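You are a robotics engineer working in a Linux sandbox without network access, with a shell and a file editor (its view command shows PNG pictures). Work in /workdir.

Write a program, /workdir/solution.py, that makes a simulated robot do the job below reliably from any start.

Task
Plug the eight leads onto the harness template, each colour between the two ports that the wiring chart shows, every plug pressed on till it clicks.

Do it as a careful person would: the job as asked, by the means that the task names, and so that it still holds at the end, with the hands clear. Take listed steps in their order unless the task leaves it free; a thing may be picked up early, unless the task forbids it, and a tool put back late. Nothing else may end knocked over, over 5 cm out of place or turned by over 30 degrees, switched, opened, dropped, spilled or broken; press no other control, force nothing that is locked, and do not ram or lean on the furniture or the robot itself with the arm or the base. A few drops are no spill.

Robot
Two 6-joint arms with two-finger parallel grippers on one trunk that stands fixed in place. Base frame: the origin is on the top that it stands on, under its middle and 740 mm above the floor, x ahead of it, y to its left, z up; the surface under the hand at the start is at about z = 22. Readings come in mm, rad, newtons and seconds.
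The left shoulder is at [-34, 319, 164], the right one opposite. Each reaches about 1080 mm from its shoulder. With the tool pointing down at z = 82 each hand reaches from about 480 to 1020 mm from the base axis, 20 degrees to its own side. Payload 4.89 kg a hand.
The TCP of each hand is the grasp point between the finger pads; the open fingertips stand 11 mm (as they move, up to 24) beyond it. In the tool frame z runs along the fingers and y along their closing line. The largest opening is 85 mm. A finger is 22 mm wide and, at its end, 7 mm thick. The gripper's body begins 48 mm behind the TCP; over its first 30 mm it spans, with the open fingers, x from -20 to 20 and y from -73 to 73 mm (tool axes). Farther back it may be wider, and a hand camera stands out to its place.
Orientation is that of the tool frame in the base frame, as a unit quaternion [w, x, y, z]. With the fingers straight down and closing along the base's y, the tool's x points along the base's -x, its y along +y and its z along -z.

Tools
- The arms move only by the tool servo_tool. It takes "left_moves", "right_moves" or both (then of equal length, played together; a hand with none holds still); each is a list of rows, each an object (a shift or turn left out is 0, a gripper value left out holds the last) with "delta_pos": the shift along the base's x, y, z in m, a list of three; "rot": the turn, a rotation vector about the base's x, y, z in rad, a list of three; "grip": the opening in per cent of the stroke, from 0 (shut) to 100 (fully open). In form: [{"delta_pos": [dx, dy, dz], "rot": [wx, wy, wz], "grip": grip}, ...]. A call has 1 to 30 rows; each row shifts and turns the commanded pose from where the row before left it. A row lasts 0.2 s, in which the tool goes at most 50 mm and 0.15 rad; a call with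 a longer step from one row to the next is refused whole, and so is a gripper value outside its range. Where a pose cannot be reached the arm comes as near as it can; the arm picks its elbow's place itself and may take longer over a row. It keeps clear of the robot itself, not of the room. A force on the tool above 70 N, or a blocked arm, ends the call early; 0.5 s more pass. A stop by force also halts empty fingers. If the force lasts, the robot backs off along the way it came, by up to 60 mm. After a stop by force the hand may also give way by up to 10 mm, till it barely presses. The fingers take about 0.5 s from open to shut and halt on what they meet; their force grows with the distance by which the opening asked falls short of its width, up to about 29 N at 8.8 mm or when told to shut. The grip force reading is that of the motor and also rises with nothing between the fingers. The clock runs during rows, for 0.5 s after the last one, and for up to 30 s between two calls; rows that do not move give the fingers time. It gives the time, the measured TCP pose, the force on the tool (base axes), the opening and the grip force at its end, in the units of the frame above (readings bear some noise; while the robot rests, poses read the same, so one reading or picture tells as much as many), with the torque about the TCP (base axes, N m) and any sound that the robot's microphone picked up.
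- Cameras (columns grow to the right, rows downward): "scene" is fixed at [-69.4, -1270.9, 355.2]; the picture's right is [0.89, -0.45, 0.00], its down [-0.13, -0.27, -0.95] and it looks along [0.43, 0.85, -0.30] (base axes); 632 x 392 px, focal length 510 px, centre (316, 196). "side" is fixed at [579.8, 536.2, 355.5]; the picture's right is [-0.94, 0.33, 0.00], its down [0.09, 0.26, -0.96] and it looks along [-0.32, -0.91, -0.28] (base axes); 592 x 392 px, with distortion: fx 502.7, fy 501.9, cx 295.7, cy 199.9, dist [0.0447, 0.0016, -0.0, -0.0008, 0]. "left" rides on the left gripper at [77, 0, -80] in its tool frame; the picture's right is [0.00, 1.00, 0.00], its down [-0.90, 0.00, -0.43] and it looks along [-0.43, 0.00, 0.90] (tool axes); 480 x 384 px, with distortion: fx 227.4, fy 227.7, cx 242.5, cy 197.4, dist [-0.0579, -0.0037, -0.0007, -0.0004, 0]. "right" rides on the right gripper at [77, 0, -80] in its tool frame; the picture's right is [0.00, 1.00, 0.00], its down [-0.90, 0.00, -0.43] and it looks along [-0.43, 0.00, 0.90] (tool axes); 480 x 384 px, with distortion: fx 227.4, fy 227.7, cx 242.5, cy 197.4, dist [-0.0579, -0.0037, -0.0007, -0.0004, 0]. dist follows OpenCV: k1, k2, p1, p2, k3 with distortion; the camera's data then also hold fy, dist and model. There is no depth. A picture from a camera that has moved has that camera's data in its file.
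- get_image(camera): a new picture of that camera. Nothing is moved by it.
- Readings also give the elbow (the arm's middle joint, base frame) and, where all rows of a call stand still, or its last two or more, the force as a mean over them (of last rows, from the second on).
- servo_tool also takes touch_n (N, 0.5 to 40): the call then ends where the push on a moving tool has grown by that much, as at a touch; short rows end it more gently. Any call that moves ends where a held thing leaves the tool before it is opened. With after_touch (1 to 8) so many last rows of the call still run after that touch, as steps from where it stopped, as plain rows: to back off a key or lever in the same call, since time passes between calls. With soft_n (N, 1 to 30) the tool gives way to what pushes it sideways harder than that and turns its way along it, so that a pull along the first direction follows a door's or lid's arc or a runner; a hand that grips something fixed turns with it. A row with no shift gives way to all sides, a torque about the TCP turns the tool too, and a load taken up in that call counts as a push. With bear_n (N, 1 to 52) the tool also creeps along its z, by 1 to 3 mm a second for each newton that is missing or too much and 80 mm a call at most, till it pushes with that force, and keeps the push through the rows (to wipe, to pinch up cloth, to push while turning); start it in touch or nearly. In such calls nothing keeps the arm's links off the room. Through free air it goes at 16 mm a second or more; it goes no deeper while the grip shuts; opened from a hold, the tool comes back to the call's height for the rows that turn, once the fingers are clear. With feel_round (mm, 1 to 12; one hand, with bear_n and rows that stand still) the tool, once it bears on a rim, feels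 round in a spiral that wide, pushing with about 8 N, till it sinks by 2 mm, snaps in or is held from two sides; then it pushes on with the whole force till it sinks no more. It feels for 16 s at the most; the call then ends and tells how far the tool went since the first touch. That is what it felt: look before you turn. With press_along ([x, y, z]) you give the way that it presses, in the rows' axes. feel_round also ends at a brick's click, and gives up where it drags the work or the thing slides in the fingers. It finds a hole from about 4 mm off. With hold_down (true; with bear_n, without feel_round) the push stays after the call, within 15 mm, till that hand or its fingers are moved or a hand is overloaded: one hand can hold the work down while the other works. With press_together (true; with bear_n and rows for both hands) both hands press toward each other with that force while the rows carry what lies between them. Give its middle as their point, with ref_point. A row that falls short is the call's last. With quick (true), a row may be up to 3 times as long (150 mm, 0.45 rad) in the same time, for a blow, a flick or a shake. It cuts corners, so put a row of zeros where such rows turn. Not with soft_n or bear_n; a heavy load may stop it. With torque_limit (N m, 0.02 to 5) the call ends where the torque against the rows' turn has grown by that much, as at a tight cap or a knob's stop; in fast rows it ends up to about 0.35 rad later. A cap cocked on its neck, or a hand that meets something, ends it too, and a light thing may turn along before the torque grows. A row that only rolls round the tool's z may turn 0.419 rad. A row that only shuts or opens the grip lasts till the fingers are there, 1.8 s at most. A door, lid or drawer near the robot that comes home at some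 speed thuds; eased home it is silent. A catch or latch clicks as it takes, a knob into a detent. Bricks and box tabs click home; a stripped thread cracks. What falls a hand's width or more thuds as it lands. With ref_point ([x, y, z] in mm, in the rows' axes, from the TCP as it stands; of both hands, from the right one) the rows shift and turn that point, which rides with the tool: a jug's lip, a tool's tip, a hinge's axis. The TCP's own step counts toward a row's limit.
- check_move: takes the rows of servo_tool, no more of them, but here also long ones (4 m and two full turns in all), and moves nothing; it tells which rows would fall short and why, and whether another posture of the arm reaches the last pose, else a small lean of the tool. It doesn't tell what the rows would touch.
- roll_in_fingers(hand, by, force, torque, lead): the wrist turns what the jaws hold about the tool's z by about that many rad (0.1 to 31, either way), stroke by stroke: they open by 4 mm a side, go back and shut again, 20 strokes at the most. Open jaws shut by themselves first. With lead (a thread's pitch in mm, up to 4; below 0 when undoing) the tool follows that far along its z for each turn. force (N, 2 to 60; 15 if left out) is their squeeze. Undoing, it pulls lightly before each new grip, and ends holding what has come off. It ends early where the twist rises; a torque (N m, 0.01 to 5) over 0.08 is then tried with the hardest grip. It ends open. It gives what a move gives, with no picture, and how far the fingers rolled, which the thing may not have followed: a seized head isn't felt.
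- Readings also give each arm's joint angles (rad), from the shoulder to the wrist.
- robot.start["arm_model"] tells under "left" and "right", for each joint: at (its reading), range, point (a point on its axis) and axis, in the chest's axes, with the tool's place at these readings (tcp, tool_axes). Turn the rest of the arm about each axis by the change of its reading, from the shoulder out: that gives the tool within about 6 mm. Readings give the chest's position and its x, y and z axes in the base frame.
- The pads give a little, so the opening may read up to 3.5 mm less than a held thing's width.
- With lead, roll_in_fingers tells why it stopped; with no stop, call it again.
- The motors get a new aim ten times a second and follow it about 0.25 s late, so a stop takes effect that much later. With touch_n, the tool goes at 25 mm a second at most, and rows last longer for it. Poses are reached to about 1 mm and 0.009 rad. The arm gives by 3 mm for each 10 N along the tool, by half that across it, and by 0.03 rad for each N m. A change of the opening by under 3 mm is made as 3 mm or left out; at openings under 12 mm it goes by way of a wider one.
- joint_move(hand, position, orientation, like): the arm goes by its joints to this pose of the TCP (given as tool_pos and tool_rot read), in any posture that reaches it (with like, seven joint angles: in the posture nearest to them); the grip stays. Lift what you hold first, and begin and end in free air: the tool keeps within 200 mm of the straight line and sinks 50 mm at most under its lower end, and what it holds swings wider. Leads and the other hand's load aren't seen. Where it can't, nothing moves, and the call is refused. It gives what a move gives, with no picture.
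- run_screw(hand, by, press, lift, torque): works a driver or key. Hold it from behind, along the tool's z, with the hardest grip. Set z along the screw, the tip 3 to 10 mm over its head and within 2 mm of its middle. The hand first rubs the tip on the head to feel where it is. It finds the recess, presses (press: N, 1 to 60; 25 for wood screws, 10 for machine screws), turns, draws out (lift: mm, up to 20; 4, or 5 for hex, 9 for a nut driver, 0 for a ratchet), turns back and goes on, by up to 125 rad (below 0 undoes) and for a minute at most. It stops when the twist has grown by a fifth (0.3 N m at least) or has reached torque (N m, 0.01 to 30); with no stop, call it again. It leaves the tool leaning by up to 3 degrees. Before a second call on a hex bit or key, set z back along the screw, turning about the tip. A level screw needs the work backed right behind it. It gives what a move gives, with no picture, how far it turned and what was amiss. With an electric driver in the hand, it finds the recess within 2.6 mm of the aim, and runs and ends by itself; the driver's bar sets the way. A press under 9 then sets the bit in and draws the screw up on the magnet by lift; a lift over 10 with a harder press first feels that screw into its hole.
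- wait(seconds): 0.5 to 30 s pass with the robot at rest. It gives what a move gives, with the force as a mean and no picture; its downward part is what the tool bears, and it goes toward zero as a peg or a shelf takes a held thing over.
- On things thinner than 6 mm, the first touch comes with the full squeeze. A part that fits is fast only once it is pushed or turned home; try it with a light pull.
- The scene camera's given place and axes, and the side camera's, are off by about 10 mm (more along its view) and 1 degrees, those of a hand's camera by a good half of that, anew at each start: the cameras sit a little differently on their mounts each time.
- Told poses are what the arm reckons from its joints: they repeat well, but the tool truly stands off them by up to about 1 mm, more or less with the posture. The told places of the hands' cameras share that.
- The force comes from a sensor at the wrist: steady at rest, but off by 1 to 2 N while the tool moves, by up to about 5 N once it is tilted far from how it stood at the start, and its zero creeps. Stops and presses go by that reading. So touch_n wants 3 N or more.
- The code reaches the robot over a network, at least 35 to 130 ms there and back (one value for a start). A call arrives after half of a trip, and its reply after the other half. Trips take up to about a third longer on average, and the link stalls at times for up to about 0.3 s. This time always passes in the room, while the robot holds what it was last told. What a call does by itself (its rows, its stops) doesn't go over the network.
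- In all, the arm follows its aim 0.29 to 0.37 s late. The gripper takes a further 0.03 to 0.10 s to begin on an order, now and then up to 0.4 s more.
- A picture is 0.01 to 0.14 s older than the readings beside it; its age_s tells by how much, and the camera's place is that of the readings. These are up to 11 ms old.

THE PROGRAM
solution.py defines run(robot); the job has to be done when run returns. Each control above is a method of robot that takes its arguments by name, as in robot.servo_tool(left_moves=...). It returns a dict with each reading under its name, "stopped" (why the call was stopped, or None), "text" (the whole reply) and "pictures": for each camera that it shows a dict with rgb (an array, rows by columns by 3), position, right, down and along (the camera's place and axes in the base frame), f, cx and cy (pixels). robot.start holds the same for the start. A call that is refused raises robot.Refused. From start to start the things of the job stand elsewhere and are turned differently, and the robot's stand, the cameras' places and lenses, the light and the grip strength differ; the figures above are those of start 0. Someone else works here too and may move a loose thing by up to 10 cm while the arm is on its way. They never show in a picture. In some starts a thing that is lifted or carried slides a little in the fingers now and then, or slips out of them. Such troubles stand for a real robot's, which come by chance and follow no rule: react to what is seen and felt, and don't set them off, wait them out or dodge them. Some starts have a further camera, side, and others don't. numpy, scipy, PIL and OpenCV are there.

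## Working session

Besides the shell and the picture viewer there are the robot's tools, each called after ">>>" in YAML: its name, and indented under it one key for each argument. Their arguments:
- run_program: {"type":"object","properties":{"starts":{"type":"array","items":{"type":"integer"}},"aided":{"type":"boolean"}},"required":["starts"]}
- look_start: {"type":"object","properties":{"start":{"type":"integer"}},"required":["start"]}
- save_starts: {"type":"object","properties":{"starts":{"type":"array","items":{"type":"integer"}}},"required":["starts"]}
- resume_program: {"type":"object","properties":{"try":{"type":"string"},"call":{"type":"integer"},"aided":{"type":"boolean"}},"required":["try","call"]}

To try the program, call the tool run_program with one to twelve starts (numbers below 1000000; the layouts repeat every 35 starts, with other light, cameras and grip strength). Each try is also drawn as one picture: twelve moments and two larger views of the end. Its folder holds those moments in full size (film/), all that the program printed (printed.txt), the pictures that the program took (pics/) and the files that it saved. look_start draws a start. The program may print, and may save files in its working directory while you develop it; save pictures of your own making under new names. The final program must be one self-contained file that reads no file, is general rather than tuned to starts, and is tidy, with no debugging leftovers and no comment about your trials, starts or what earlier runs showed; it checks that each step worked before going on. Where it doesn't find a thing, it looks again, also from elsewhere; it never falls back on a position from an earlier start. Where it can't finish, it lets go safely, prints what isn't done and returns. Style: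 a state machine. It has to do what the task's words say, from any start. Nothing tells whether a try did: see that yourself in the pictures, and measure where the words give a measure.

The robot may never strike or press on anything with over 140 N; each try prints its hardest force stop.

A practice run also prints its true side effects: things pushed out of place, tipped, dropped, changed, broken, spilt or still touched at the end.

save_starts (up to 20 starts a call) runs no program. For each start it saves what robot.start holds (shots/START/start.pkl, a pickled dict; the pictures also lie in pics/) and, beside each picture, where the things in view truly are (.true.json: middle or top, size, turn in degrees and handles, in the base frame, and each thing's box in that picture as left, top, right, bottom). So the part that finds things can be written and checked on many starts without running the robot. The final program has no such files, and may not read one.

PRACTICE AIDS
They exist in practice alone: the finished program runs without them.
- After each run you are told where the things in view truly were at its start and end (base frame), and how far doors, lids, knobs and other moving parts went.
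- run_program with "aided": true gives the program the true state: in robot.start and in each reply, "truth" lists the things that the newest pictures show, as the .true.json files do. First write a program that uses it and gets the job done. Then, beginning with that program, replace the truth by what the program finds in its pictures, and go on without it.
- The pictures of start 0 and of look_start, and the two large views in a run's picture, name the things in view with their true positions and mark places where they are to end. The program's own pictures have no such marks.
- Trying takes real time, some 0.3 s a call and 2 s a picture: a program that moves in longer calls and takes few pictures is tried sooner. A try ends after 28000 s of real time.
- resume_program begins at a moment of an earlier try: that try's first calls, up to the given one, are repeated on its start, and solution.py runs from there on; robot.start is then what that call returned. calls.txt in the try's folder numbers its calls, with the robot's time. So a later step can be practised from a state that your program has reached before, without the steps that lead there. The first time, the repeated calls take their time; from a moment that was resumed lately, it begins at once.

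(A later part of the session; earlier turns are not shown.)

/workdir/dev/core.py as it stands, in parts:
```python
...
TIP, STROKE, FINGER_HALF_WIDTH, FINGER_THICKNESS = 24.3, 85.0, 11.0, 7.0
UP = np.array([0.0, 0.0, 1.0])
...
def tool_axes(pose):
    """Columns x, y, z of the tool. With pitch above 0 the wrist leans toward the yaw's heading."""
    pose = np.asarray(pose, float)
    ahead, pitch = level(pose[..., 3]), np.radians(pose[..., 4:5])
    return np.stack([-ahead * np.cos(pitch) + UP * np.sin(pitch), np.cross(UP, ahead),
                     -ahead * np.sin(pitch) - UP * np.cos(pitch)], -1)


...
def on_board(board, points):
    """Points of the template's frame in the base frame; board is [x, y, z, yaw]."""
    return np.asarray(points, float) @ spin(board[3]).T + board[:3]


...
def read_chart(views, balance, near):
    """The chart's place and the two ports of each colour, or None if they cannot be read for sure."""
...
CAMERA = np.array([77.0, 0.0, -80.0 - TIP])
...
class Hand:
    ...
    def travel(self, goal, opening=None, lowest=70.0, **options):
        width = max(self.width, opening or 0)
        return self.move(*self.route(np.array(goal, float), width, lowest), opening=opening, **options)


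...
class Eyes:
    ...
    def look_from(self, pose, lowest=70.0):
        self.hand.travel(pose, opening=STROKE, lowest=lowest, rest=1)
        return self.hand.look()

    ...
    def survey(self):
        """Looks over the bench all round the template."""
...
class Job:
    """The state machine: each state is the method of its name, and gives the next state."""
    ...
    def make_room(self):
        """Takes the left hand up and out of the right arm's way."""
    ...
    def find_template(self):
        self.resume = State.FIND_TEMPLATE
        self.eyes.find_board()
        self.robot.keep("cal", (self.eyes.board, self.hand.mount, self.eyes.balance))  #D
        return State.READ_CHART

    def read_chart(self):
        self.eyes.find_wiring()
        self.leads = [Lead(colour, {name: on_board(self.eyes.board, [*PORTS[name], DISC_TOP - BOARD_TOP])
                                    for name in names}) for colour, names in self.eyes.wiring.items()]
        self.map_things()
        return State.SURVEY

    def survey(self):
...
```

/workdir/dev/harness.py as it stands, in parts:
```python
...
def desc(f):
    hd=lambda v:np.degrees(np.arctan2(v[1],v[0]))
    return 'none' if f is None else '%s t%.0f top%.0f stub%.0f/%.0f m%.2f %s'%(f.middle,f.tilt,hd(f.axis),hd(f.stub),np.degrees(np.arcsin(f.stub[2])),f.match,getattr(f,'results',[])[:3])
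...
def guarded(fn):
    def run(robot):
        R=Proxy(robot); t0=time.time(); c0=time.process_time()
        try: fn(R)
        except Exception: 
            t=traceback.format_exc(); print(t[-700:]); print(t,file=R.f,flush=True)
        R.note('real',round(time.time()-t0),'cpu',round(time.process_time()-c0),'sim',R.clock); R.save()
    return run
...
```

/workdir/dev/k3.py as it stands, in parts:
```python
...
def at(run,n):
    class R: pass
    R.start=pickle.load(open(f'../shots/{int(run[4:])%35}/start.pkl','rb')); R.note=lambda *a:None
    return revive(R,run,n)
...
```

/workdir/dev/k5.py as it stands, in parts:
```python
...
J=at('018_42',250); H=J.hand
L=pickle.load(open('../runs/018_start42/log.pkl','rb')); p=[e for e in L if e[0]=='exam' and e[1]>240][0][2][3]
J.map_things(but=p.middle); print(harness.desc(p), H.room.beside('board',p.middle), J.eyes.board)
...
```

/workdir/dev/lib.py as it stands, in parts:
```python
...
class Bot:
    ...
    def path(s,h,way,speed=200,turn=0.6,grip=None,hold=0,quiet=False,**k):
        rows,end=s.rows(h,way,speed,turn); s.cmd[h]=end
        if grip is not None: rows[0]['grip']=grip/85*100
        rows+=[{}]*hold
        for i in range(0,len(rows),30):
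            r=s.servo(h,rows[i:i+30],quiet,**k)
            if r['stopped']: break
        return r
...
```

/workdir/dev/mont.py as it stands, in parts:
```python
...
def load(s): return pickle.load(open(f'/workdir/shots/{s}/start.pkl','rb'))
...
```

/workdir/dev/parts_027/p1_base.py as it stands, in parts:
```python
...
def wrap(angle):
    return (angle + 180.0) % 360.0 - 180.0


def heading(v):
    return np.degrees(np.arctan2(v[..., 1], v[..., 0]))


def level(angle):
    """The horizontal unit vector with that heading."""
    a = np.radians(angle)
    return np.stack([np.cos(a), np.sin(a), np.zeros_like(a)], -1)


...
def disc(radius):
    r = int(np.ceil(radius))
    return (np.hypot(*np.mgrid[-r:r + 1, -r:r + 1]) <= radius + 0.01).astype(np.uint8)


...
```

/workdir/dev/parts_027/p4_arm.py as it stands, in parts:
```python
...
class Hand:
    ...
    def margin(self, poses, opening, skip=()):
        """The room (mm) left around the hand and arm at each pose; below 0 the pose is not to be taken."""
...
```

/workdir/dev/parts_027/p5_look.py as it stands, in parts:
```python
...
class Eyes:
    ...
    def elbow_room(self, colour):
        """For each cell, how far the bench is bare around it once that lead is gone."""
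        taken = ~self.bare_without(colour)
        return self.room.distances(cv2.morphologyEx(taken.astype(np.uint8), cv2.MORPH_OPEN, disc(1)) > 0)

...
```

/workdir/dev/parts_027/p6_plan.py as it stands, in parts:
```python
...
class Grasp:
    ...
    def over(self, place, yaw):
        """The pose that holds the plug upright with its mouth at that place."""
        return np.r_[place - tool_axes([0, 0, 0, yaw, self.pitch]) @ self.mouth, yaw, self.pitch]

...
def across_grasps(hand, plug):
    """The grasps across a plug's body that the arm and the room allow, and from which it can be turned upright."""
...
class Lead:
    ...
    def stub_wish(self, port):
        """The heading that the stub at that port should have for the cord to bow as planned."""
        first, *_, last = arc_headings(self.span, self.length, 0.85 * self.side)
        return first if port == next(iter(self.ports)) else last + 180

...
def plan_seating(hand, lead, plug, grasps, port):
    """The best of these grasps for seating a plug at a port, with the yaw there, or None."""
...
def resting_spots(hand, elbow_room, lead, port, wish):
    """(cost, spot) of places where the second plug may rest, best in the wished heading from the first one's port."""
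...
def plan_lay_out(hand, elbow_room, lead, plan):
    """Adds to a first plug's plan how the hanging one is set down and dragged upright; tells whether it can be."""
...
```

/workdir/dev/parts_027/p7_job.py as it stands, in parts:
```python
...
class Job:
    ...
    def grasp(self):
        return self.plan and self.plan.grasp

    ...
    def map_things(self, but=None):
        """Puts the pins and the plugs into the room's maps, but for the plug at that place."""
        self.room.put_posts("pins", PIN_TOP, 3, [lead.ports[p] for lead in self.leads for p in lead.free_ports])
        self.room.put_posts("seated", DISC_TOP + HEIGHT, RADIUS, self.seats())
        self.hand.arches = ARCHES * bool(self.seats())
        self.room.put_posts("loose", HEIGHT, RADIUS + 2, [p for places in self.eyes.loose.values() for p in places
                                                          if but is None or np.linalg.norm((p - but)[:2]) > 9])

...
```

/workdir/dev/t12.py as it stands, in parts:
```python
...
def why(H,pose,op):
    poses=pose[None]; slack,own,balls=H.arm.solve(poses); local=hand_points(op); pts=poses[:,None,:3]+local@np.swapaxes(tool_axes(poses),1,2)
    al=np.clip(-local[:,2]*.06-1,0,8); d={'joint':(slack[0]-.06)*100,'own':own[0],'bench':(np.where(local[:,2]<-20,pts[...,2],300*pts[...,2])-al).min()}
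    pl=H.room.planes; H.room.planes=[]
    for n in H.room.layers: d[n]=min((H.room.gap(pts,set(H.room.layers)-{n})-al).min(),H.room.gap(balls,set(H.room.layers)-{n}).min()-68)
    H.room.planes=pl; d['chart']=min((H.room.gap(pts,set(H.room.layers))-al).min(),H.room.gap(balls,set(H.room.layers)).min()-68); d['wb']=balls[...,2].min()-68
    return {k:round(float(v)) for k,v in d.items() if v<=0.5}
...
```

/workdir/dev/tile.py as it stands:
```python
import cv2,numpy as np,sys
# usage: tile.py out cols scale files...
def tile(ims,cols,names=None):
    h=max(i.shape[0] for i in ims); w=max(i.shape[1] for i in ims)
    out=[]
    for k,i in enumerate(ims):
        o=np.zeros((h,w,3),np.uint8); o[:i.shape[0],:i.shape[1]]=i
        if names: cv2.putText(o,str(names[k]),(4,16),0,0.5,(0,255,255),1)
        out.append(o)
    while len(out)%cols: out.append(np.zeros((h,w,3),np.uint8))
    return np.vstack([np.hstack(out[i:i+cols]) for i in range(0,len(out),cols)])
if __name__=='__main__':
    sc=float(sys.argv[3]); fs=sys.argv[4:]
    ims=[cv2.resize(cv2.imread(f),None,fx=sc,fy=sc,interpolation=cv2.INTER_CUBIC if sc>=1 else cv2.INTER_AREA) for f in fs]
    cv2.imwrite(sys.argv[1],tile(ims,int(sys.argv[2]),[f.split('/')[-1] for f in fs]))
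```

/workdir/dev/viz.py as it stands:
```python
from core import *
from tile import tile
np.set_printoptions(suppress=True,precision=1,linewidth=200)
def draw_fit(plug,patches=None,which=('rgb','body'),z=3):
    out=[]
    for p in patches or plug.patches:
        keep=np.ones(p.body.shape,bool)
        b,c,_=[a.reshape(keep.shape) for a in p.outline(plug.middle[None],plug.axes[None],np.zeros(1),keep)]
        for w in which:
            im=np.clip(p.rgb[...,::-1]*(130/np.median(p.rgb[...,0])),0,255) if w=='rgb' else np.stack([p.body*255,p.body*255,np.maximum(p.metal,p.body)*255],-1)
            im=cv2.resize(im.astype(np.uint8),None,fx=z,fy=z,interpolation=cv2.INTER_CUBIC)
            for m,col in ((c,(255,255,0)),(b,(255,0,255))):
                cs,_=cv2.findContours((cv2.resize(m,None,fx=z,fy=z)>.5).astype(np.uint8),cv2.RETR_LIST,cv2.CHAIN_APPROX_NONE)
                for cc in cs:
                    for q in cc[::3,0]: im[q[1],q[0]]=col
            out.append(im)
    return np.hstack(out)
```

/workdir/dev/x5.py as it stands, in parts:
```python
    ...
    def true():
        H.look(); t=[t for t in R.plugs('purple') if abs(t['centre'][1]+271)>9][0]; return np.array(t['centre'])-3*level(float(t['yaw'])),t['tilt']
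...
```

```bash
cd /workdir/dev; cat k3.py; cat > k6.py <<'EOF'
from k3 import *
import sys
for run,n in (('027_74',440),('027_82',250),('027_81',630),('027_79',730),('027_76',1000)):
    J=at(run,n); H=J.hand; lead=J.lead
    L=pickle.load(open('../runs/'+run.replace('_','_start')+'/log.pkl','rb')); p=[e for e in L if e[0]=='exam' and e[1]<=n and e[2][3]][-1][2][3]
    J.map_things(but=p.middle); print(run,lead.colour,lead.side,harness.desc(p),J.eyes.board,[ (l.colour,len(l.seated)) for l in J.leads if l.seated])
    gr=across_grasps(H,p); er=J.eyes.elbow_room(lead.colour)
    for side in (1,-1):
      lead.side=side
      for port in lead.free_ports:
        pl=plan_seating(H,lead,p,[g for g in gr if g.firm],port)
        print(side,port,'wish',round(lead.stub_wish(port)),pl and (round(pl.cost,1),round(pl.yaw),round(pl.grasp.stub),round(pl.grasp.pitch)), pl and plan_lay_out(H,er,lead,pl), pl and round(pl.cost,1))
        if pl and pl.way is None:
            hover=pl.grasp.over(lead.ports[port]+UP*HOVER,pl.yaw); print('   hover',H.margin(hover,RELEASE),H.margin(np.r_[hover[:2],.4*lead.length,hover[3:]],RELEASE), why(H,np.r_[hover[:2],.4*lead.length,hover[3:]],RELEASE))
EOF
python k6.py
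```

```text
from xp import *
from t12 import why
import pickle,sys
def at(run,n):
    class R: pass
    R.start=pickle.load(open(f'../shots/{int(run[4:])%35}/start.pkl','rb')); R.note=lambda *a:None
    return revive(R,run,n)
if __name__=='__main__':
  for a in sys.argv[1:]:
    run,ns=a.split(':')
    for n in ns.split(','):
        J=at(run,int(n)); H=J.hand; p=J.plan.plug; J.map_things(but=p.middle)
        yaw=H.nearest_turn(p.middle,heading(p.axis)+180); ax=tool_axes([0,0,0,yaw,-6]); edge=p.at(15.8); tip=np.r_[edge[:2],8]+11*ax[:,0]+3.7*ax[:,2]
        print(run,n,J.lead.colour,harness.desc(p)[:60],'yaw',round(yaw),'bear',round(H.arm.bearing(p.middle)),why(H,np.r_[tip,yaw,-6],24),len(end_pinches(H,p)),'plan',J.grasp.pitch,J.grasp.cover)
027_74 green -1 [ 526.  -652.5   12.9] t1 top-29 stub126/1 m0.93 [(94, 1), (295, 90), (301, 91)] [ 322.6 -384.    23.1   -0.1] [('red', 2), ('black', 2), ('orange', 2), ('purple', 2), ('yellow', 2), ('white', 2)]
1 switch out wish 205 (np.float64(0.7), -175, 20, 0) False 0.7
   hover [15.9] [22.6] {}
1 volume in wish 217 (np.float64(1.2), -138, 20, 0) False 1.2
   hover [16.4] [24.] {}
-1 switch out wish 37 (np.float64(0.7), 17, 20, 0) True 2.8
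-1 volume in wish 385 (np.float64(0.9), 5, 20, 0) True 2.6
027_82 green -1 [ 227.6 -748.5   11.9] t1 top-79 stub31/0 m0.95 [(69, 1), (318, 92), (335, 89)] [ 371.  -386.5   22.8    0. ] [('red', 2), ('black', 2), ('purple', 2)]
1 switch out wish 205 (np.float64(0.1), -155, 0, 0) False 0.1
   hover [24.6] [31.3] {}
1 volume in wish 218 (np.float64(0.1), -142, 0, 0) False 0.1
   hover [22.4] [27.] {}
-1 switch out wish 38 (np.float64(0.1), 38, 0, 0) True 0.8
-1 volume in wish 385 (np.float64(0.2), 37, 0, 0) True 1.4
027_81 green -1 [ 387.4 -737.5   12.1] t1 top-61 stub160/1 m0.95 [(67, 1), (261, 91), (321, 89)] [ 370.  -383.9   22.4   -0.1] [('red', 2), ('black', 2), ('orange', 2), ('purple', 2), ('yellow', 2), ('white', 2)]
1 switch out wish 205 (np.float64(0.0), -155, 0, 0) False 0.0
   hover [23.4] [30.3] {}
1 volume in wish 217 (np.float64(0.1), -131, 0, 0) False 0.1
   hover [21.5] [28.6] {}
-1 switch out wish 37 (np.float64(0.0), 37, 0, 0) True 3.1
-1 volume in wish 385 (np.float64(0.0), 25, 0, 0) True 1.6
027_79 green -1 [ 417.6 -709.1   12.3] t1 top-3 stub160/1 m0.93 [(92, 1), (277, 90), (333, 91)] [ 371.9 -384.8   22.7    0.1] [('red', 2), ('purple', 2), ('yellow', 2), ('white', 2)]
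1 switch out wish 205 (np.float64(-0.0), -155, 0, 0) False -0.0
   hover [24.7] [31.5] {}
1 volume in wish 218 (np.float64(-0.0), -142, 0, 0) False -0.0
   hover [22.6] [26.6] {}
-1 switch out wish 38 (np.float64(-0.0), 38, 0, 0) True 0.8
-1 volume in wish 385 (np.float64(0.1), 25, 0, 0) True 1.7
027_76 green -1 [ 307.2 -740.3   12.8] t2 top-53 stub76/1 m0.94 [(88, 2), (240, 89), (280, 90)] [ 372.5 -386.    23.2    0. ] [('red', 2), ('black', 2), ('orange', 2), ('purple', 2), ('yellow', 2), ('white', 2)]
1 switch out wish 205 (np.float64(-0.1), -155, 0, 0) False -0.1
   hover [24.8] [31.6] {}
1 volume in wish 218 (np.float64(-0.1), -142, 0, 0) False -0.1
   hover [22.5] [27.] {}
-1 switch out wish 38 (np.float64(-0.1), 38, 0, 0) True 1.8
-1 volume in wish 385 (np.float64(0.0), 25, 0, 0) True 1.2
```

```bash
cd /workdir/dev; cat > k6.py <<'EOF'
from k3 import *
import sys
for run,n in (('027_74',440),('027_82',250),('027_79',730)):
    J=at(run,n); H=J.hand; lead=J.lead; E=J.eyes
    L=pickle.load(open('../runs/'+run.replace('_','_start')+'/log.pkl','rb')); p=[e for e in L if e[0]=='exam' and e[1]<=n and e[2][3]][-1][2][3]
    J.map_things(but=p.middle); print(run,lead.colour,lead.side,harness.desc(p),J.eyes.board,E.chart,[ (l.colour,len(l.seated)) for l in J.leads if l.seated])
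    E.bare=cv2.morphologyEx(E.bench.astype(np.uint8),cv2.MORPH_CLOSE,disc(14))>0
    gr=across_grasps(H,p); er=J.eyes.elbow_room(lead.colour)
    for side in (1,-1):
      lead.side=side
      for port in lead.free_ports:
        pl=plan_seating(H,lead,p,[g for g in gr if g.firm],port)
        print(side,port,'wish',round(lead.stub_wish(port)),pl and (round(pl.cost,1),round(pl.yaw),round(pl.grasp.stub),round(pl.grasp.pitch)), pl and plan_lay_out(H,er,lead,pl), pl and round(pl.cost,1),pl.spot)
        if pl and pl.way is None:
            for c,spot in resting_spots(H,er,lead,port,pl.yaw+pl.grasp.stub)[:3]:
              for share in (1,0):
                yaw=pl.yaw+share*wrap(heading(spot-lead.ports[port])-pl.yaw-pl.grasp.stub); length=lead.length
                stations = [(OVERHANG - DRAG, length + 60), (OVERHANG - DRAG, length - 18), (0.36 * length - DRAG, 0.93 * length - 12)]
                print('    ',round(c,1),spot,round(yaw),[why(H,pl.grasp.over(spot - level(yaw + pl.grasp.stub) * back + UP * height, yaw),RELEASE) for back,height in stations])
EOF
python k6.py; grep -n "def why" -A14 t12.py
```

```text
027_74 green -1 [ 526.  -652.5   12.9] t1 top-29 stub126/1 m0.93 [(94, 1), (295, 90), (301, 91)] [ 322.6 -384.    23.1   -0.1] [ 471.6 -372.4   -3.3] [('red', 2), ('black', 2), ('orange', 2), ('purple', 2), ('yellow', 2), ('white', 2)]
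1 switch out wish 205 (np.float64(0.7), -175, 20, 0) False 0.7 None
     3.6 [ 266.  -157.1    0. ] -279 [{'joint': -236}, {'joint': -236}, {'joint': -217}]
     3.6 [ 266.  -157.1    0. ] -175 [{'joint': -56}, {'joint': -56}, {'joint': -55}]
     4.0 [ 238.1 -161.3    0. ] -271 [{'joint': -225}, {'joint': -225}, {'joint': -204}]
     4.0 [ 238.1 -161.3    0. ] -175 [{'joint': -59}, {'joint': -59}, {'joint': -58}]
     4.3 [ 307.7 -158.4    0. ] -291 [{'joint': -251}, {'joint': -251}, {'joint': -234}]
     4.3 [ 307.7 -158.4    0. ] -175 [{'joint': -50}, {'joint': -50}, {'joint': -50}]
1 volume in wish 217 (np.float64(1.2), -138, 20, 0) False 1.2 None
     3.2 [116.1 -77.6   0. ] -254 [{'joint': -242}, {'joint': -242}, {'joint': -225}]
     3.2 [116.1 -77.6   0. ] -138 [{'joint': -42}, {'joint': -42}, {'joint': -43}]
     3.3 [148.  -53.9   0. ] -266 [{'joint': -260}, {'joint': -260}, {'joint': -244}]
     3.3 [148.  -53.9   0. ] -138 [{'joint': -38}, {'joint': -38}, {'joint': -40}]
     3.5 [ 122.6 -105.3    0. ] -250 [{'joint': -228}, {'joint': -228}, {'joint': -208}]
     3.5 [ 122.6 -105.3    0. ] -138 [{'joint': -36}, {'joint': -36}, {'joint': -38}]
-1 switch out wish 37 (np.float64(0.7), 17, 20, 0) True 1.3 [ 335.2 -138.5    0. ]
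-1 volume in wish 385 (np.float64(0.9), 5, 20, 0) True 1.9 [ 355.6 -101.2    0. ]
027_82 green -1 [ 227.6 -748.5   11.9] t1 top-79 stub31/0 m0.95 [(69, 1), (318, 92), (335, 89)] [ 371.  -386.5   22.8    0. ] [ 532.  -385.5    1.6] [('red', 2), ('black', 2), ('purple', 2)]
1 switch out wish 205 (np.float64(0.1), -155, 0, 0) False 0.1 None
     3.8 [ 314.  -159.7    0. ] -259 [{'joint': -193}, {'joint': -193}, {'joint': -176}]
     3.8 [ 314.  -159.7    0. ] -155 [{'joint': -14}, {'joint': -14}, {'joint': -14}]
     4.0 [ 286. -164.    0.] -251 [{'joint': -182}, {'joint': -182}, {'joint': -163}]
     4.0 [ 286. -164.    0.] -155 [{'joint': -16}, {'joint': -16}, {'joint': -16}]
     4.5 [ 355.6 -160.9    0. ] -271 [{'joint': -210}, {'joint': -210}, {'joint': -195}]
     4.5 [ 355.6 -160.9    0. ] -155 [{'joint': -9}, {'joint': -9}, {'joint': -10}]
1 volume in wish 218 (np.float64(0.1), -142, 0, 0) False 0.1 None
     2.1 [181.7 -51.6   0. ] -242 [{'joint': -212}, {'joint': -212}, {'joint': -197}]
     2.1 [181.7 -51.6   0. ] -142 [{'joint': -39}, {'joint': -39}, {'joint': -36}]
     2.5 [183.4 -81.2   0. ] -238 [{'joint': -199}, {'joint': -199}, {'joint': -182}]
     2.5 [183.4 -81.2   0. ] -142 [{'joint': -33}, {'joint': -33}, {'joint': -31}]
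     2.5 [208.5 -43.2   0. ] -250 [{'joint': -222}, {'joint': -222}, {'joint': -208}]
     2.5 [208.5 -43.2   0. ] -142 [{'joint': -35}, {'joint': -35}, {'joint': -32}]
-1 switch out wish 38 (np.float64(0.1), 38, 0, 0) True 0.7 [ 383.1 -140.9    0. ]
-1 volume in wish 385 (np.float64(0.2), 37, 0, 0) True 0.2 [432.8 -74.5   0. ]
027_79 green -1 [ 417.6 -709.1   12.3] t1 top-3 stub160/1 m0.93 [(92, 1), (277, 90), (333, 91)] [ 371.9 -384.8   22.7    0.1] [ 510.9 -394.6   -0.7] [('red', 2), ('purple', 2), ('yellow', 2), ('white', 2)]
1 switch out wish 205 (np.float64(-0.0), -155, 0, 0) False -0.0 None
     3.8 [ 300.7 -159.7    0. ] -255 [{'joint': -188}, {'joint': -188}, {'joint': -170}]
     3.8 [ 300.7 -159.7    0. ] -155 [{'joint': -15}, {'joint': -15}, {'joint': -15}]
     3.8 [ 328.7 -157.4    0. ] -263 [{'joint': -199}, {'joint': -199}, {'joint': -183}]
     3.8 [ 328.7 -157.4    0. ] -155 [{'joint': -13}, {'joint': -13}, {'joint': -13}]
     4.4 [ 272.9 -166.     0. ] -247 [{'joint': -176}, {'joint': -176}, {'joint': -157}]
     4.4 [ 272.9 -166.     0. ] -155 [{'joint': -17}, {'joint': -17}, {'joint': -17}]
1 volume in wish 218 (np.float64(-0.0), -142, 0, 0) False -0.0 None
     2.1 [182.3 -50.1   0. ] -242 [{'joint': -212}, {'joint': -212}, {'joint': -197}]
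     2.1 [182.3 -50.1   0. ] -142 [{'joint': -39}, {'joint': -39}, {'joint': -36}]
     2.4 [167.6 -77.8   0. ] -234 [{'joint': -196}, {'joint': -196}, {'joint': -179}]
     2.4 [167.6 -77.8   0. ] -142 [{'joint': -37}, {'joint': -37}, {'joint': -34}]
     2.4 [209.1 -41.6   0. ] -250 [{'joint': -222}, {'joint': -222}, {'joint': -208}]
     2.4 [209.1 -41.6   0. ] -142 [{'joint': -35}, {'joint': -35}, {'joint': -32}]
-1 switch out wish 38 (np.float64(-0.0), 38, 0, 0) True 0.6 [ 383.8 -139.1    0. ]
-1 volume in wish 385 (np.float64(0.1), 25, 0, 0) True 1.1 [ 404.  -101.8    0. ]
13:def why(H,pose,op):
14-    poses=pose[None]; slack,own,balls=H.arm.solve(poses); local=hand_points(op); pts=poses[:,None,:3]+local@np.swapaxes(tool_axes(poses),1,2)
15-    al=np.clip(-local[:,2]*.06-1,0,8); d={'joint':(slack[0]-.06)*100,'own':own[0],'bench':(np.where(local[:,2]<-20,pts[...,2],300*pts[...,2])-al).min()}
16-    pl=H.room.planes; H.room.planes=[]
17-    for n in H.room.layers: d[n]=min((H.room.gap(pts,set(H.room.layers)-{n})-al).min(),H.room.gap(balls,set(H.room.layers)-{n}).min()-68)
18-    H.room.planes=pl; d['chart']=min((H.room.gap(pts,set(H.room.layers))-al).min(),H.room.gap(balls,set(H.room.layers)).min()-68); d['wb']=balls[...,2].min()-68
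19-    return {k:round(float(v)) for k,v in d.items() if v<=0.5}
20-if __name__=='__main__':
21-  ims=[]
22-  for s in (0,2,5,11,12,14,16,17,19):
23-    H,E,L,P=world(s,f'../runs/013_start{s}')
24-    al=[p for c in COLOURS for p in E.loose[c]]
25-    for e in L:
26-        if e[0]=='exam':
27-            c,p,ns=e[2]; f=fit_plug([View(P[n],H.mount) for n in ns],E.balance,p,c,0.)
```

```bash
cd /workdir/dev; cat tr.py pv.py zv.py hv.py | head -70; python tr.py 027_76:363:480 | cut -c1-200 | grep -v ' pic$' | head -120
```

```text
import sys,re
for a in sys.argv[1:]:
    run,lo,hi=a.split(':'); n=0; print('--',a)
    for l in open(f'/workdir/runs/{run.replace("_","_start")}/trace.txt'):
        if l[0].isdigit(): n=int(l.split()[0])
        if int(lo)<=n<=int(hi) and not l.strip().endswith('pic') and not l.startswith(('# ==','# snap','# opt')):
            l=l.split("[\x27head pan")[0].split("[\x27hardest")[0]; l=re.sub(r"\[?'stops so far[^']*'\]?|\(right hand\)|'press_along': \[0, 0, -1\]|the force on the tool|\(the readings[^)]*\)",'',l)
            l=re.sub(r'^(\d+) [\d.]+ ',r'\1 ',l); l=re.sub(r'M \[[^]]*\] ','',l); l=re.sub(r'(\.\d)\d+',r'\1',l)
            print(re.sub(' +',' ',l).strip()[:170])
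import sys,cv2,numpy as np
from harness import loadlog
from tile import tile
# usage: pv.py run:n,n,n run:n ... (nearest picture at or after n)
ims=[]
for a in sys.argv[1:]:
    run,ns=a.split(':'); L,P=loadlog('../runs/'+run)
    for n in ns.split(','):
        n=min([k for k in P.order if k>=int(n)] or [P.order[-1]]); im=P[n]['rgb'][:,:,::-1].copy()
        cv2.putText(im,f'{run[4:]} {n}',(3,14),0,0.5,(0,255,255),1); ims.append(im)
cv2.imwrite('a.png',tile(ims,3))
import sys,cv2,numpy as np,core
from harness import loadlog
from tile import tile
# usage: zv.py half run:x,y,z:n,n,n
half=float(sys.argv[1]); ims=[]
for a in sys.argv[2:]:
    run,p,ns=a.split(':'); L,P=loadlog('../runs/'+run); p=np.array(p.split(','),float)
    mount=[e[2][1] for e in L if e[0]=='cal'][0]
    for n in ns.split(','):
        n=min([k for k in P.order if k>=int(n)] or [P.order[-1]]); v=core.View(P[n],mount)
        c=v.project(p); r=half*227/np.linalg.norm(p-v.eye); s=150/r
        im=cv2.warpAffine(P[n]['rgb'][:,:,::-1].copy(),np.array([[s,0,150-s*c[0]],[0,s,150-s*c[1]]]),(300,300),flags=cv2.INTER_CUBIC)
        cv2.putText(im,f'{run[4:]} {n}',(3,14),0,0.5,(0,255,255),1); ims.append(im)
cv2.imwrite('a.png',tile(ims,5))
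import sys,cv2,numpy as np,core
from core import *
from harness import loadlog
from tile import tile
# usage: hv.py tag run:n,n  -> held plug with expected outline (snap at or before n)
tag=sys.argv[1]; ims=[]
for a in sys.argv[2:]:
    run,ns=a.split(':'); L,P=loadlog('../runs/'+run.replace('_','_start'))
    mount=[e[2][1] for e in L if e[0]=='cal'][0]
    for n in ns.split(','):
      for t in tag.split(','):
        e=[e for e in L if e[0]=='snap' and e[2][0]==t and e[1]<=int(n)][-1]; g=e[2][3]; p=P[e[2][2]]; v=View(p,mount)
        w,x,y,z=p['state']['right_tool_rot']; ax=Rotation.from_quat([x,y,z,w]).as_matrix(); tip=np.array(p['state']['right_tool_pos'])+TIP*ax[:,2]
        up=tool_axes([0,0,0,0,g.pitch]); A=ax@up.T; m=tip+ax@g.mouth
        c=v.project(m+A@UP*10); s=4.0
        im=cv2.warpAffine(p['rgb'][:,:,::-1].copy(),np.array([[s,0,120-s*c[0]],[0,s,150-s*c[1]]]),(240,300),flags=cv2.INTER_CUBIC)
        for h,r in ((0,7),(4,8),(20,8)):
            q=(v.project(m+(level(np.arange(0,360,15.))*r+UP*h)@A.T)-c)*s+[120,150]
            for k in q: cv2.circle(im,tuple(int(round(u)) for u in k),1,(0,255,255),-1)
        cv2.putText(im,f'{run[4:]} {e[1]} {t[:4]} b{g.pitch:.0f}',(3,14),0,0.5,(0,255,255),1); ims.append(im)
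cv2.imwrite('a.png',tile(ims,6))
-- 027_76:363:480
363 3 [272.5, -377.1, 87.4] F [-1.4, 0.5, -0.7] op 26.0 0.1
# seated purple tone
364 17 [233.4, -532.1, 113.6] F [-1.1, 0.4, -0.3] op 85.2 0.1
366 17 [282.1, -619.9, 88.2] F [-0.9, 0.3, 0.2] op 85.2 0.1
368 5 [116.8, -639.8, 87.9] F [-0.7, 0.0, 0.0] op 85.2 0.1
370 4 [162.8, -686.6, 71.2] F [-1.8, 0.4, -0.4] op 85.2 0.0
# exam blue [ 178.1 -572.8 11. ] [ 177.5 -572.2 12.4] t1 top-55 stub29/-0 m0.9 [(142, 1), (366, 89), (366, 89)]
# plan blue grasp [ 169.3 -573.5 10.9 8.9 35.3] op 30.0 beta 35.0 stub 20.0 cost 2.1 port switch b yaw -2.3 astray 12.0 cost 4.0 spot [282.4 -63.8 0. ]
372 13 [183.1, -571.1, 65.4] F [-2.3, 1.7, -0.4] op 30.4 0.2
373 7 {'touch_n': 6} [183.2, -571.5, 31.3] F [-2.3, 1.5, -0.5] op 30.4 0.1
374 1 [183.2, -571.2, 31.3] F [-2.1, 1.7, -0.0] op 16.0 36.9
376 2 {'touch_n': 7} [188.3, -568.8, 71.5] F [-2.4, 2.0, -1.2] op 16.0 37.0
# layout 8 []
377 8 {'touch_n': 7} [195.9, -565.7, 266.5] F [-2.5, 1.9, -1.4] op 15.6 36.7 stopped in row 5 : TOUCH
# !! LAY_OUT blue the cord is caught
# setting [ 227. -714.2 10.5 56.8 35. ] False lean 0.0 from (array([ 177.5, -572.2, 12.4]), array([ 226.5, -548.5, 0. ]))
379 4 {'touch_n': 7} [222.4, -656.2, 122.2] F [-1.6, 1.4, -0.9] op 15.6 36.5
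380 2 {'touch_n': 7} [235.0, -702.6, 50.2] F [-1.2, 1.6, -0.7] op 15.6 36.8
381 9 {'touch_n': 3} [234.8, -702.7, 35.0] F [-0.9, 0.5, 0.4] op 15.6 36.3 stopped in row 9 : TOUCH
# set at 4.5
383 1 [234.8, -702.7, 34.9] F [-1.1, 0.9, -0.1] op 26.4 0.1
384 3 [234.4, -702.4, 67.5] F [-0.9, 0.9, -1.2] op 26.4 0.1
385 5 [272.5, -652.6, 112.6] F [-1.0, -0.2, -0.5] op 84.8 0.0
387 4 [370.8, -630.9, 80.2] F [-0.7, -0.2, -0.2] op 84.8 0.1
389 5 [364.3, -527.0, 120.6] F [-0.9, -0.6, -0.5] op 84.8 0.1
391 2 [336.6, -505.3, 120.4] F [-0.7, 0.2, -0.6] op 84.8 0.1
# exam blue [ 287. -575.8 11. ] [ 285.7 -579. 13.8] t92 top-80 stub15/-66 m0.7 [(425, 92), (448, 93), (510, 1)]
393 8 [295.8, -617.5, 71.6] F [-1.4, 0.8, 0.0] op 84.8 0.1
395 5 [227.8, -642.5, 64.2] F [-0.8, -0.1, -0.6] op 84.8 0.0
397 4 [300.2, -735.2, 64.6] F [-1.0, 0.4, -0.5] op 84.8 0.2
# exam blue [ 228.8 -713.8 11. ] [ 228.9 -713.9 12.3] t0 top-48 stub74/0 m0.9 [(166, 0), (316, 90), (414, 90)]
# plan blue grasp [ 288.2 -593.2 7.8 100. -6. ] op 30.0 beta 68.2 stub -155.1 cost 0.6 aside [ 299.9 -660.9 25.8 -122.7 68.3] 57.4
399 13 [288.6, -595.6, 67.5] F [-0.4, -0.6, -0.9] op 30.0 0.0
400 8 {'touch_n': 6} [288.3, -594.3, 33.6] F [-0.2, 3.4, 3.5] op 30.0 0.0 stopped in row 8 : TOUCH
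401 1 [288.6, -594.7, 34.4] F [-0.1, 2.9, 2.3] op 30.0 0.0
402 1 [289.3, -599.1, 34.5] F [2.3, -9.5, -0.1] op 1.6 8.8
# !! PICK blue the fingers are empty
405 1 [289.5, -599.1, 34.9] F [-0.7, 1.3, 0.7] op 26.0 0.1
406 9 [288.4, -595.5, 123.3] F [-1.0, 0.1, -0.6] op 26.0 0.0
407 3 [275.7, -521.2, 112.1] F [-0.3, -0.3, -0.5] op 85.2 0.1
409 5 [286.6, -499.9, 106.6] F [-0.5, -0.2, 0.4] op 85.2 0.0
411 7 [253.6, -547.9, 114.0] F [-0.7, 0.1, -0.7] op 85.2 0.0
413 4 [377.7, -550.6, 113.7] F [-0.9, -0.4, -0.2] op 85.2 0.1
# exam blue [ 287.2 -579.7 11. ] [ 286.8 -580. 13.1] t1 top-17 stub33/-1 m0.7 [(501, 1), (529, 91), (532, 93)]
415 9 [342.6, -638.3, 56.6] F [-0.8, 0.7, 0.0] op 85.2 0.1
417 5 [189.6, -643.5, 89.5] F [-0.8, 0.5, -0.2] op 85.2 0.1
419 5 [317.8, -709.5, 58.3] F [-1.0, 0.2, -0.4] op 85.2 0.0
# exam blue [ 228.9 -713.9 12.3] [ 228.6 -714. 12.3] t1 top-44 stub74/0 m0.9 [(158, 1), (378, 88), (423, 91)]
# plan blue grasp [ 286.1 -586. 3.2 -96.8 0. ] op 36.0 beta 0.0 stub 129.4 cost 5.5 aside [ 289.8 -675.2 2.3 -60.6 0. ] 73.7
421 25 [285.7, -586.4, 62.3] F [-0.6, -0.4, -0.2] op 36.0 0.0
422 7 {'touch_n': 6} [286.4, -586.7, 30.5] F [-0.5, 0.0, 3.0] op 36.0 0.1 stopped in row 7 : TOUCH
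423 1 [286.8, -585.7, 32.2] F [-1.1, -0.7, -0.5] op 36.0 0.2
424 1 [286.7, -585.6, 32.1] F [-0.7, -0.1, -0.1] op 16.0 33.1
426 1 {'touch_n': 7} [286.2, -597.4, 34.4] F [-1.1, 0.8, 0.4] op 16.0 33.3
427 2 {'touch_n': 7} [285.9, -597.1, 41.6] F [-0.8, 0.5, 0.5] op 15.6 32.6 stopped in row 2 : TOUCH
# !! PICK blue the cord is caught
# setting [ 289.8 -675.2 2.3 -60.6 0. ] False lean 0.0 from (array([ 286.8, -580. , 13.1]), array([ 333.1, -550.3, 13.1]))
429 6 {'touch_n': 7} [289.2, -659.8, 98.5] F [-1.1, 0.8, -0.7] op 15.6 32.6
430 3 {'touch_n': 7} [290.5, -676.1, 46.2] F [0.2, -0.5, 0.1] op 15.6 32.8
431 9 {'touch_n': 3} [290.2, -675.7, 35.1] F [-0.6, 0.1, 0.3] op 15.6 32.9 stopped in row 7 : TOUCH
# set at 8.5
433 1 [290.2, -675.7, 35.1] F [-0.5, 0.3, 0.2] op 26.4 0.1
434 3 [290.1, -675.5, 67.6] F [-0.7, -0.1, -0.8] op 26.4 0.0
435 3 [291.7, -752.2, 112.4] F [-1.3, 0.5, -0.4] op 84.8 0.1
437 4 [294.4, -762.6, 70.6] F [-2.4, 1.3, -0.1] op 84.8 0.1
439 4 [318.8, -660.8, 81.3] F [-0.7, 0.0, -0.7] op 84.8 0.1
441 5 [184.4, -760.2, 81.9] F [-1.4, 1.2, -0.6] op 84.8 0.0
# exam blue [ 227.4 -664.9 11. ] [ 228.1 -666. 12.1] t1 top-66 stub53/0 m0.9 [(147, 1), (360, 91), (364, 89)]
# plan blue grasp [ 228.1 -666. 4.6 53. -0.5] op 30.0 beta 0.0 stub 0.0 cost -0.0 port switch b yaw 5.6 astray 0.0 cost 2.1 spot [ 413.7 -105.6 0. ]
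443 17 [228.7, -666.5, 64.5] F [-0.6, -0.4, -0.7] op 30.4 0.0
444 8 {'touch_n': 6} [227.6, -665.8, 28.9] F [-0.4, -0.2, -0.1] op 30.0 0.0
445 1 [227.6, -665.7, 29.1] F [-0.2, -0.3, 0.1] op 16.0 36.5
447 2 {'touch_n': 7} [227.6, -658.8, 68.8] F [-0.5, -0.1, -0.9] op 16.0 36.8
# layout 8 [array([ 57.2, -871.2, 44.6, 53. , -0.5])]
448 9 {'touch_n': 7} [128.8, -766.0, 67.5] F [1.5, 4.2, -1.3] op 16.0 36.5 stopped in row 6 : TOUCH
# !! LAY_OUT blue the cord is caught
# setting [ 237.1 -702. 4.5 80. 0. ] False lean 0.0 from (array([ 228.1, -666. , 12.1]), array([ 229.5, -614.5, 0. ]))
450 4 {'touch_n': 7} [236.7, -703.0, 49.9] F [-1.1, 0.0, 0.0] op 16.0 36.8
451 9 {'touch_n': 3} [236.9, -703.2, 28.6] F [-0.9, -0.1, -0.2] op 16.0 37.1
# set at -1.5
453 1 [236.8, -703.2, 28.6] F [-0.9, 0.0, -0.2] op 25.6 0.0
454 3 [236.8, -702.9, 60.7] F [-0.5, -0.3, -0.1] op 25.6 0.1
455 17 [310.4, -739.1, 113.8] F [-1.1, 0.8, -0.1] op 85.2 0.1
457 3 [300.8, -705.0, 81.3] F [-1.4, 0.5, -0.2] op 85.2 0.0
459 4 [379.0, -627.1, 56.6] F [-0.5, -0.1, -0.3] op 85.2 0.0
461 4 [245.5, -649.0, 56.7] F [-0.5, 0.1, -0.4] op 85.2 0.2
# exam blue [ 283.6 -582.1 11. ] [ 283.6 -585. 13.3] t2 top-9 stub110/1 m0.7 [(387, 2), (439, 91), (503, 90)]
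463 3 [304.0, -717.9, 65.0] F [-0.8, 0.3, -0.6] op 85.2 0.0
465 4 [199.7, -773.7, 65.3] F [-0.5, 0.3, -0.5] op 85.2 0.1
467 5 [343.7, -776.2, 80.8] F [-1.4, 0.7, -0.2] op 85.2 0.1
# exam blue [ 237.7 -705.4 11. ] [ 238.3 -705. 12.3] t1 top-43 stub81/1 m0.9 [(153, 1), (338, 89), (380, 91)]
# plan blue grasp [ 283.6 -585. 5.3 89.7 -0.3] op 24.0 beta -0.0 stub 20.0 cost 5.9 port switch b yaw -2.3 astray 12.0 cost 7.8 spot [282.4 -63.8 0. ]
469 25 [283.8, -585.2, 64.5] F [-0.5, -0.2, -0.6] op 24.4 0.1
470 8 {'touch_n': 6} [283.1, -585.6, 30.0] F [-0.7, 0.1, 2.2] op 24.4 0.1
471 1 [283.1, -585.6, 29.7] F [-0.8, 0.4, 0.3] op 16.0 34.6
473 1 {'touch_n': 7} [281.3, -592.2, 31.2] F [-0.4, 0.4, 0.2] op 16.0 34.3
474 2 {'touch_n': 7} [281.1, -591.7, 71.5] F [-0.9, 0.0, -0.9] op 16.0 34.6
# layout 8 [array([ 541.4, -662. , 47.3, 89.7, -0.3])]
475 8 {'touch_n': 7} [502.9, -650.0, 70.8] F [-0.7, 0.1, -0.9] op 16.0 33.9 stopped in row 8 : TOUCH
# !! LAY_OUT blue the cord is caught
# setting [ 292.6 -639. 4. 84.6 -0. ] False lean 0.0 from (array([ 283.6, -585. , 13.3]), array([ 265.1, -533.3, 13.3]))
477 5 {'touch_n': 7} [293.1, -639.3, 48.9] F [0.0, -0.1, -0.1] op 16.0 34.7
478 9 {'touch_n': 3} [293.0, -639.4, 32.6] F [-0.5, 0.1, 0.3] op 16.0 34.6 stopped in row 9 : TOUCH
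# set at 4.3
480 1 [293.0, -639.4, 32.6] F [-0.6, 0.2, -0.4] op 26.0 0.1
```

```bash
cd /workdir/dev; python pv.py 027_start76:365,386,388,390,408,410,412,458,460; ls ../runs/027_start76/film | head -20
```

```text
00_0s.png
01_52s.png
02_118s.png
03_179s.png
04_313s.png
05_490s.png
06_756s.png
07_984s.png
08_1224s.png
09_1437s.png
10_1770s.png
11_2169s.png
```

View /workdir/dev/a.png

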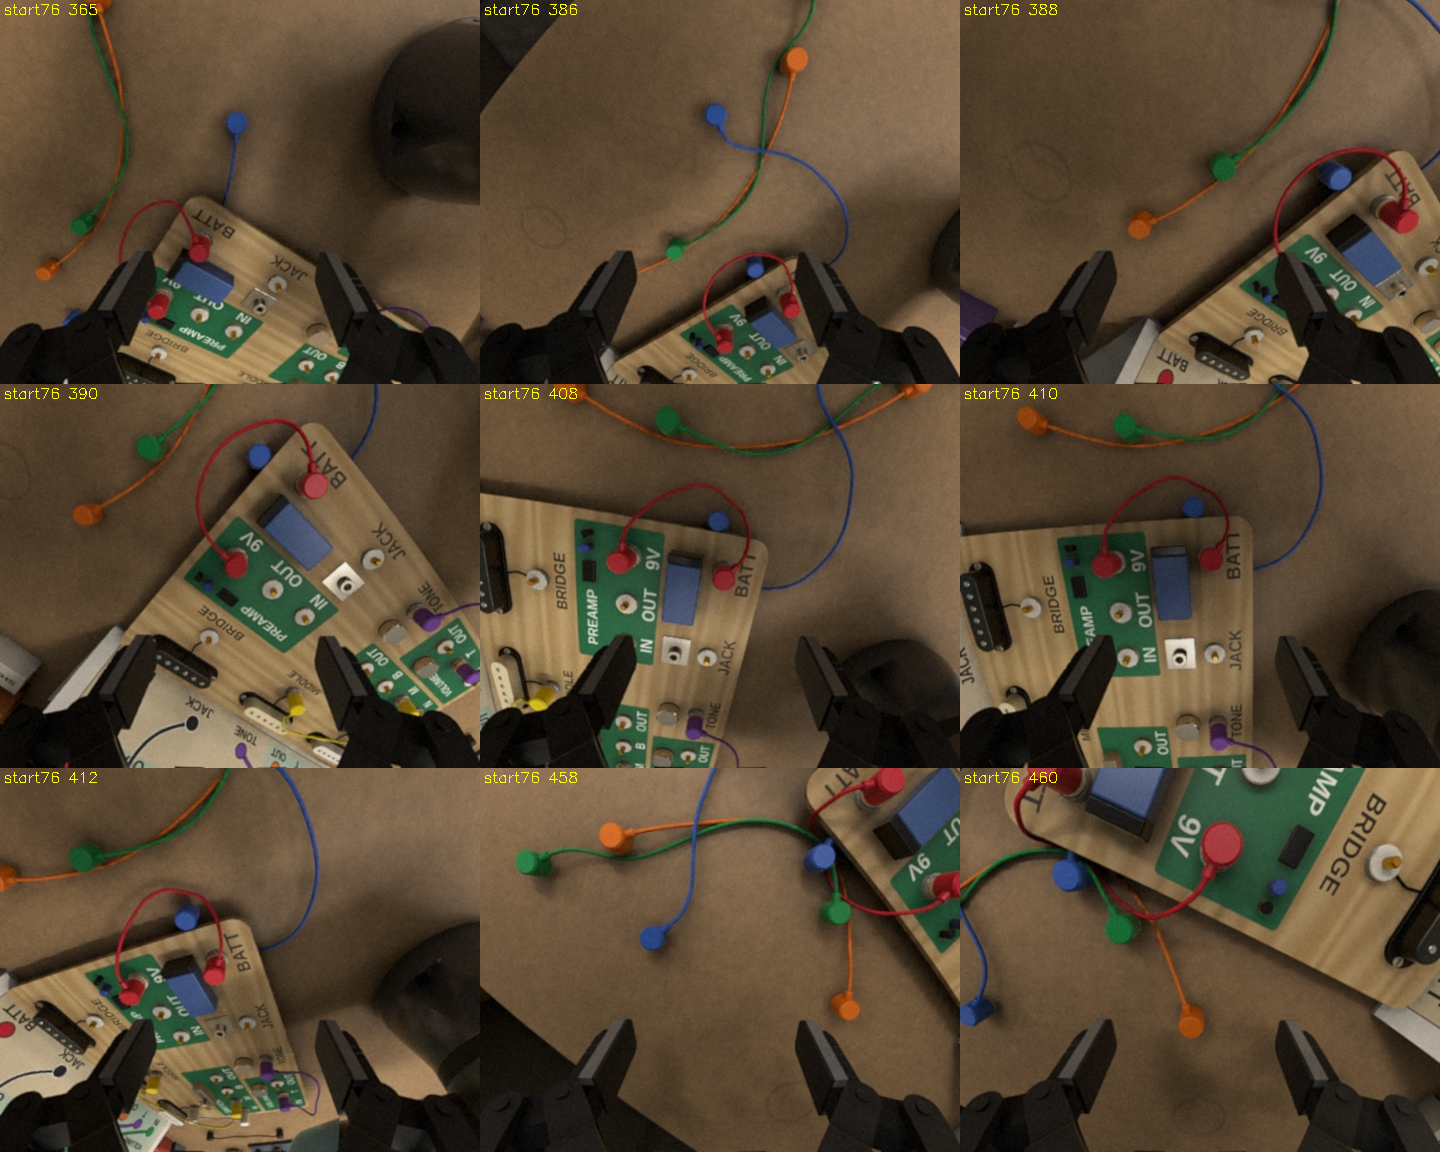

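```bash
cd /workdir/dev; cat > /tmp/t.py <<'EOF'
import pickle,json,glob,numpy as np
L=pickle.load(open('../runs/027_start79/log.pkl','rb'))
seen=set()
for e in L:
    if e[0]=='pic' and e[3]:
        for t in e[3]:
            if 'plug' not in t['name'] and 'lead' not in t['name']:
                k=(t['name'],str(t.get('middle',t.get('top'))),str(t.get('size')),t.get('turn'))
                if k not in seen and ('templ' in t['name'] or 'board' in t['name'] or len(seen)<25): seen.add(k); print(e[1],k,[a for a in t])
for s in range(20):
    f=f'../shots/{s}/pics/000_scene.true.json'
    g=glob.glob(f'../shots/{s}/pics/*scene*.true.json')
    if g:
        T=json.load(open(g[0])); T=T if isinstance(T,list) else T.get('things',T)
        print(s,[(t['name'][:6],[round(v) for v in t['middle']]) for t in T if t['name'].startswith('blue') or 'templ' in t['name']])
EOF
python /tmp/t.py | cut -c1-260
```

```text
Traceback (most recent call last):
  File "/tmp/t.py", line 2, in <module>
    L=pickle.load(open('../runs/027_start79/log.pkl','rb'))
ModuleNotFoundError: No module named 'core'
```

```bash
cd /workdir/dev; PYTHONPATH=. python /tmp/t.py | cut -c1-260
```

```text
Traceback (most recent call last):
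  File "/tmp/t.py", line 2, in <module>
    L=pickle.load(open('../runs/027_start79/log.pkl','rb'))
  File "/workdir/dev/core.py", line 12, in <module>
    import cv2
ModuleNotFoundError: No module named 'cv2'
```

```bash
cd /workdir/dev; cp /tmp/t.py t25.py; python t25.py | cut -c1-260
```

```text
Traceback (most recent call last):
  File "/workdir/dev/t25.py", line 15, in <module>
    print(s,[(t['name'][:6],[round(v) for v in t['middle']]) for t in T if t['name'].startswith('blue') or 'templ' in t['name']])
                                               ~^^^^^^^^^^
KeyError: 'middle'
```

```bash
cd /workdir/dev; cat > t25.py <<'EOF'
import pickle,json,glob,numpy as np
T=json.load(open(glob.glob('../shots/6/pics/*scene*.true.json')[0])); T=T if isinstance(T,list) else T.get('things',T)
print([t['name'] for t in T]); print({k:str(v)[:150] for k,v in T[0].items()})
for t in T:
    if 'plug' not in t['name'] and 'lead' not in t['name']: print({k:str(v)[:120] for k,v in t.items()})
EOF
python t25.py | cut -c1-600; ls ../shots/6/pics; ls ../runs/027_start79
```

```text
['white lead', 'white plug', 'white plug', 'yellow lead', 'yellow plug', 'yellow plug', 'blue lead', 'blue plug', 'blue plug', 'green lead', 'green plug', 'green plug', 'purple lead', 'purple plug', 'purple plug', 'orange lead']
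{'name': 'white lead', 'centre': '[208.0, -166.0, 6.0]', 'corners': '[[146.0, -212.0, 13.0], [285.0, -160.0, 13.0], [277.0, -156.0, 13.0], [149.0, -203.0, 13.0]]', 'top_z': '13.0', 'box': '[349, 175, 410, 178]'}
000_left.json
000_left.png
000_left.true.json
000_right.json
000_right.png
000_right.true.json
000_scene.json
000_scene.png
000_scene.true.json
000_side.json
000_side.png
000_side.true.json
calls.txt
film
film.png
log.pkl
pics
printed.txt
solution.py
trace.txt
```

```bash
cd /workdir/dev; cat > x9.py <<'EOF'
import os; os.environ['OMP_NUM_THREADS']=os.environ['OPENBLAS_NUM_THREADS']='1'
import sys; sys.path.insert(0,'/workdir/dev')
import numpy as np, core, harness
from core import *
def go(R):
    J=Job(R); H,E=J.hand,J.eyes
    J.make_room(); J.find_template(); J.read_chart(); J.survey()
    print('calls',R.n,E.board,E.loose['blue'])
    c=on_board(E.board,[-131,-186,0])*[1,1,0]
    for yaw,off in ((90,25),(70,10),(110,50),(90,240)):
        for pitch in (-58,-52,-45,-40):
            eye=c+[off,0,0]-level(float(yaw))*115+UP*42
            pose=np.r_[eye-tool_axes([0,0,0,yaw,pitch])@CAMERA,yaw,pitch]
            m=H.margin(pose,STROKE)[0]; print(yaw,pitch,pose,m)
            if m>3:
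                try: E.look_from(pose); print('pic',R.n)
                except Stuck as e: print(e); continue
                break
    H.travel([350,-600,150,60,0])
run=harness.guarded(go)
EOF
cp x9.py ../solution.py
cat > /tmp/a.py <<'EOF'
import sys; sys.path.insert(0,'/workdir/dev')
from k3 import *
J=at('027_76',363); H=J.hand;E=J.eyes
c=on_board(E.board,[-131,-186,0])*[1,1,0]
for yaw,off in ((90,25),(70,10),(110,50),(90,240)):
    for pitch in (-58,-52,-45,-40):
        eye=c+[off,0,0]-level(float(yaw))*115+UP*42
        pose=np.r_[eye-tool_axes([0,0,0,yaw,pitch])@CAMERA,yaw,pitch]
        print(yaw,pitch,pose,why(H,pose,85))
EOF
python /tmp/a.py
```

```text
90 -58 [ 266.5 -557.8   52.    90.   -58. ] {'joint': -4}
90 -52 [ 266.5 -557.4   38.5   90.   -52. ] {'joint': -2}
90 -45 [ 266.5 -558.8   22.7   90.   -45. ] {'joint': 0, 'board': -1, 'parts': -1}
90 -40 [ 266.5 -561.    11.6   90.   -40. ] {'board': -1, 'parts': -1}
70 -58 [ 256.4 -558.6   52.    70.   -58. ] {}
70 -52 [ 256.5 -558.3   38.5   70.   -52. ] {}
70 -45 [ 256.  -559.6   22.7   70.   -45. ] {}
70 -40 [ 255.3 -561.7   11.6   70.   -40. ] {'board': -1}
110 -58 [ 286.6 -558.6   52.   110.   -58. ] {'joint': -11, 'loose': 0}
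110 -52 [ 286.5 -558.3   38.5  110.   -52. ] {'joint': -10, 'loose': 0}
110 -45 [ 287.  -559.6   22.7  110.   -45. ] {'joint': -9, 'board': -1, 'loose': 0}
110 -40 [ 287.7 -561.7   11.6  110.   -40. ] {'joint': -8, 'board': -1}
90 -58 [ 481.5 -557.8   52.    90.   -58. ] {'clutter': -1, 'chart': -8}
90 -52 [ 481.5 -557.4   38.5   90.   -52. ] {'clutter': -1, 'chart': -13}
90 -45 [ 481.5 -558.8   22.7   90.   -45. ] {'board': -1, 'clutter': -3, 'chart': -18}
90 -40 [ 481.5 -561.    11.6   90.   -40. ] {'board': -1, 'clutter': -3, 'chart': -20}
```

```bash
cd /workdir/dev; python - <<'EOF'
s=open('x9.py').read()
s=s.replace("((90,25),(70,10),(110,50),(90,240))","((70,10),(70,45),(45,0),(60,90))").replace("-level(float(yaw))*115+UP*42","-level(float(yaw))*135+UP*40").replace("(-58,-52,-45,-40)","(-52,-46,-58,-40)").replace("if m>3:","if m>1:")
open('x9.py','w').write(s)
EOF
cp x9.py ../solution.py
```

```text
(no output)
```

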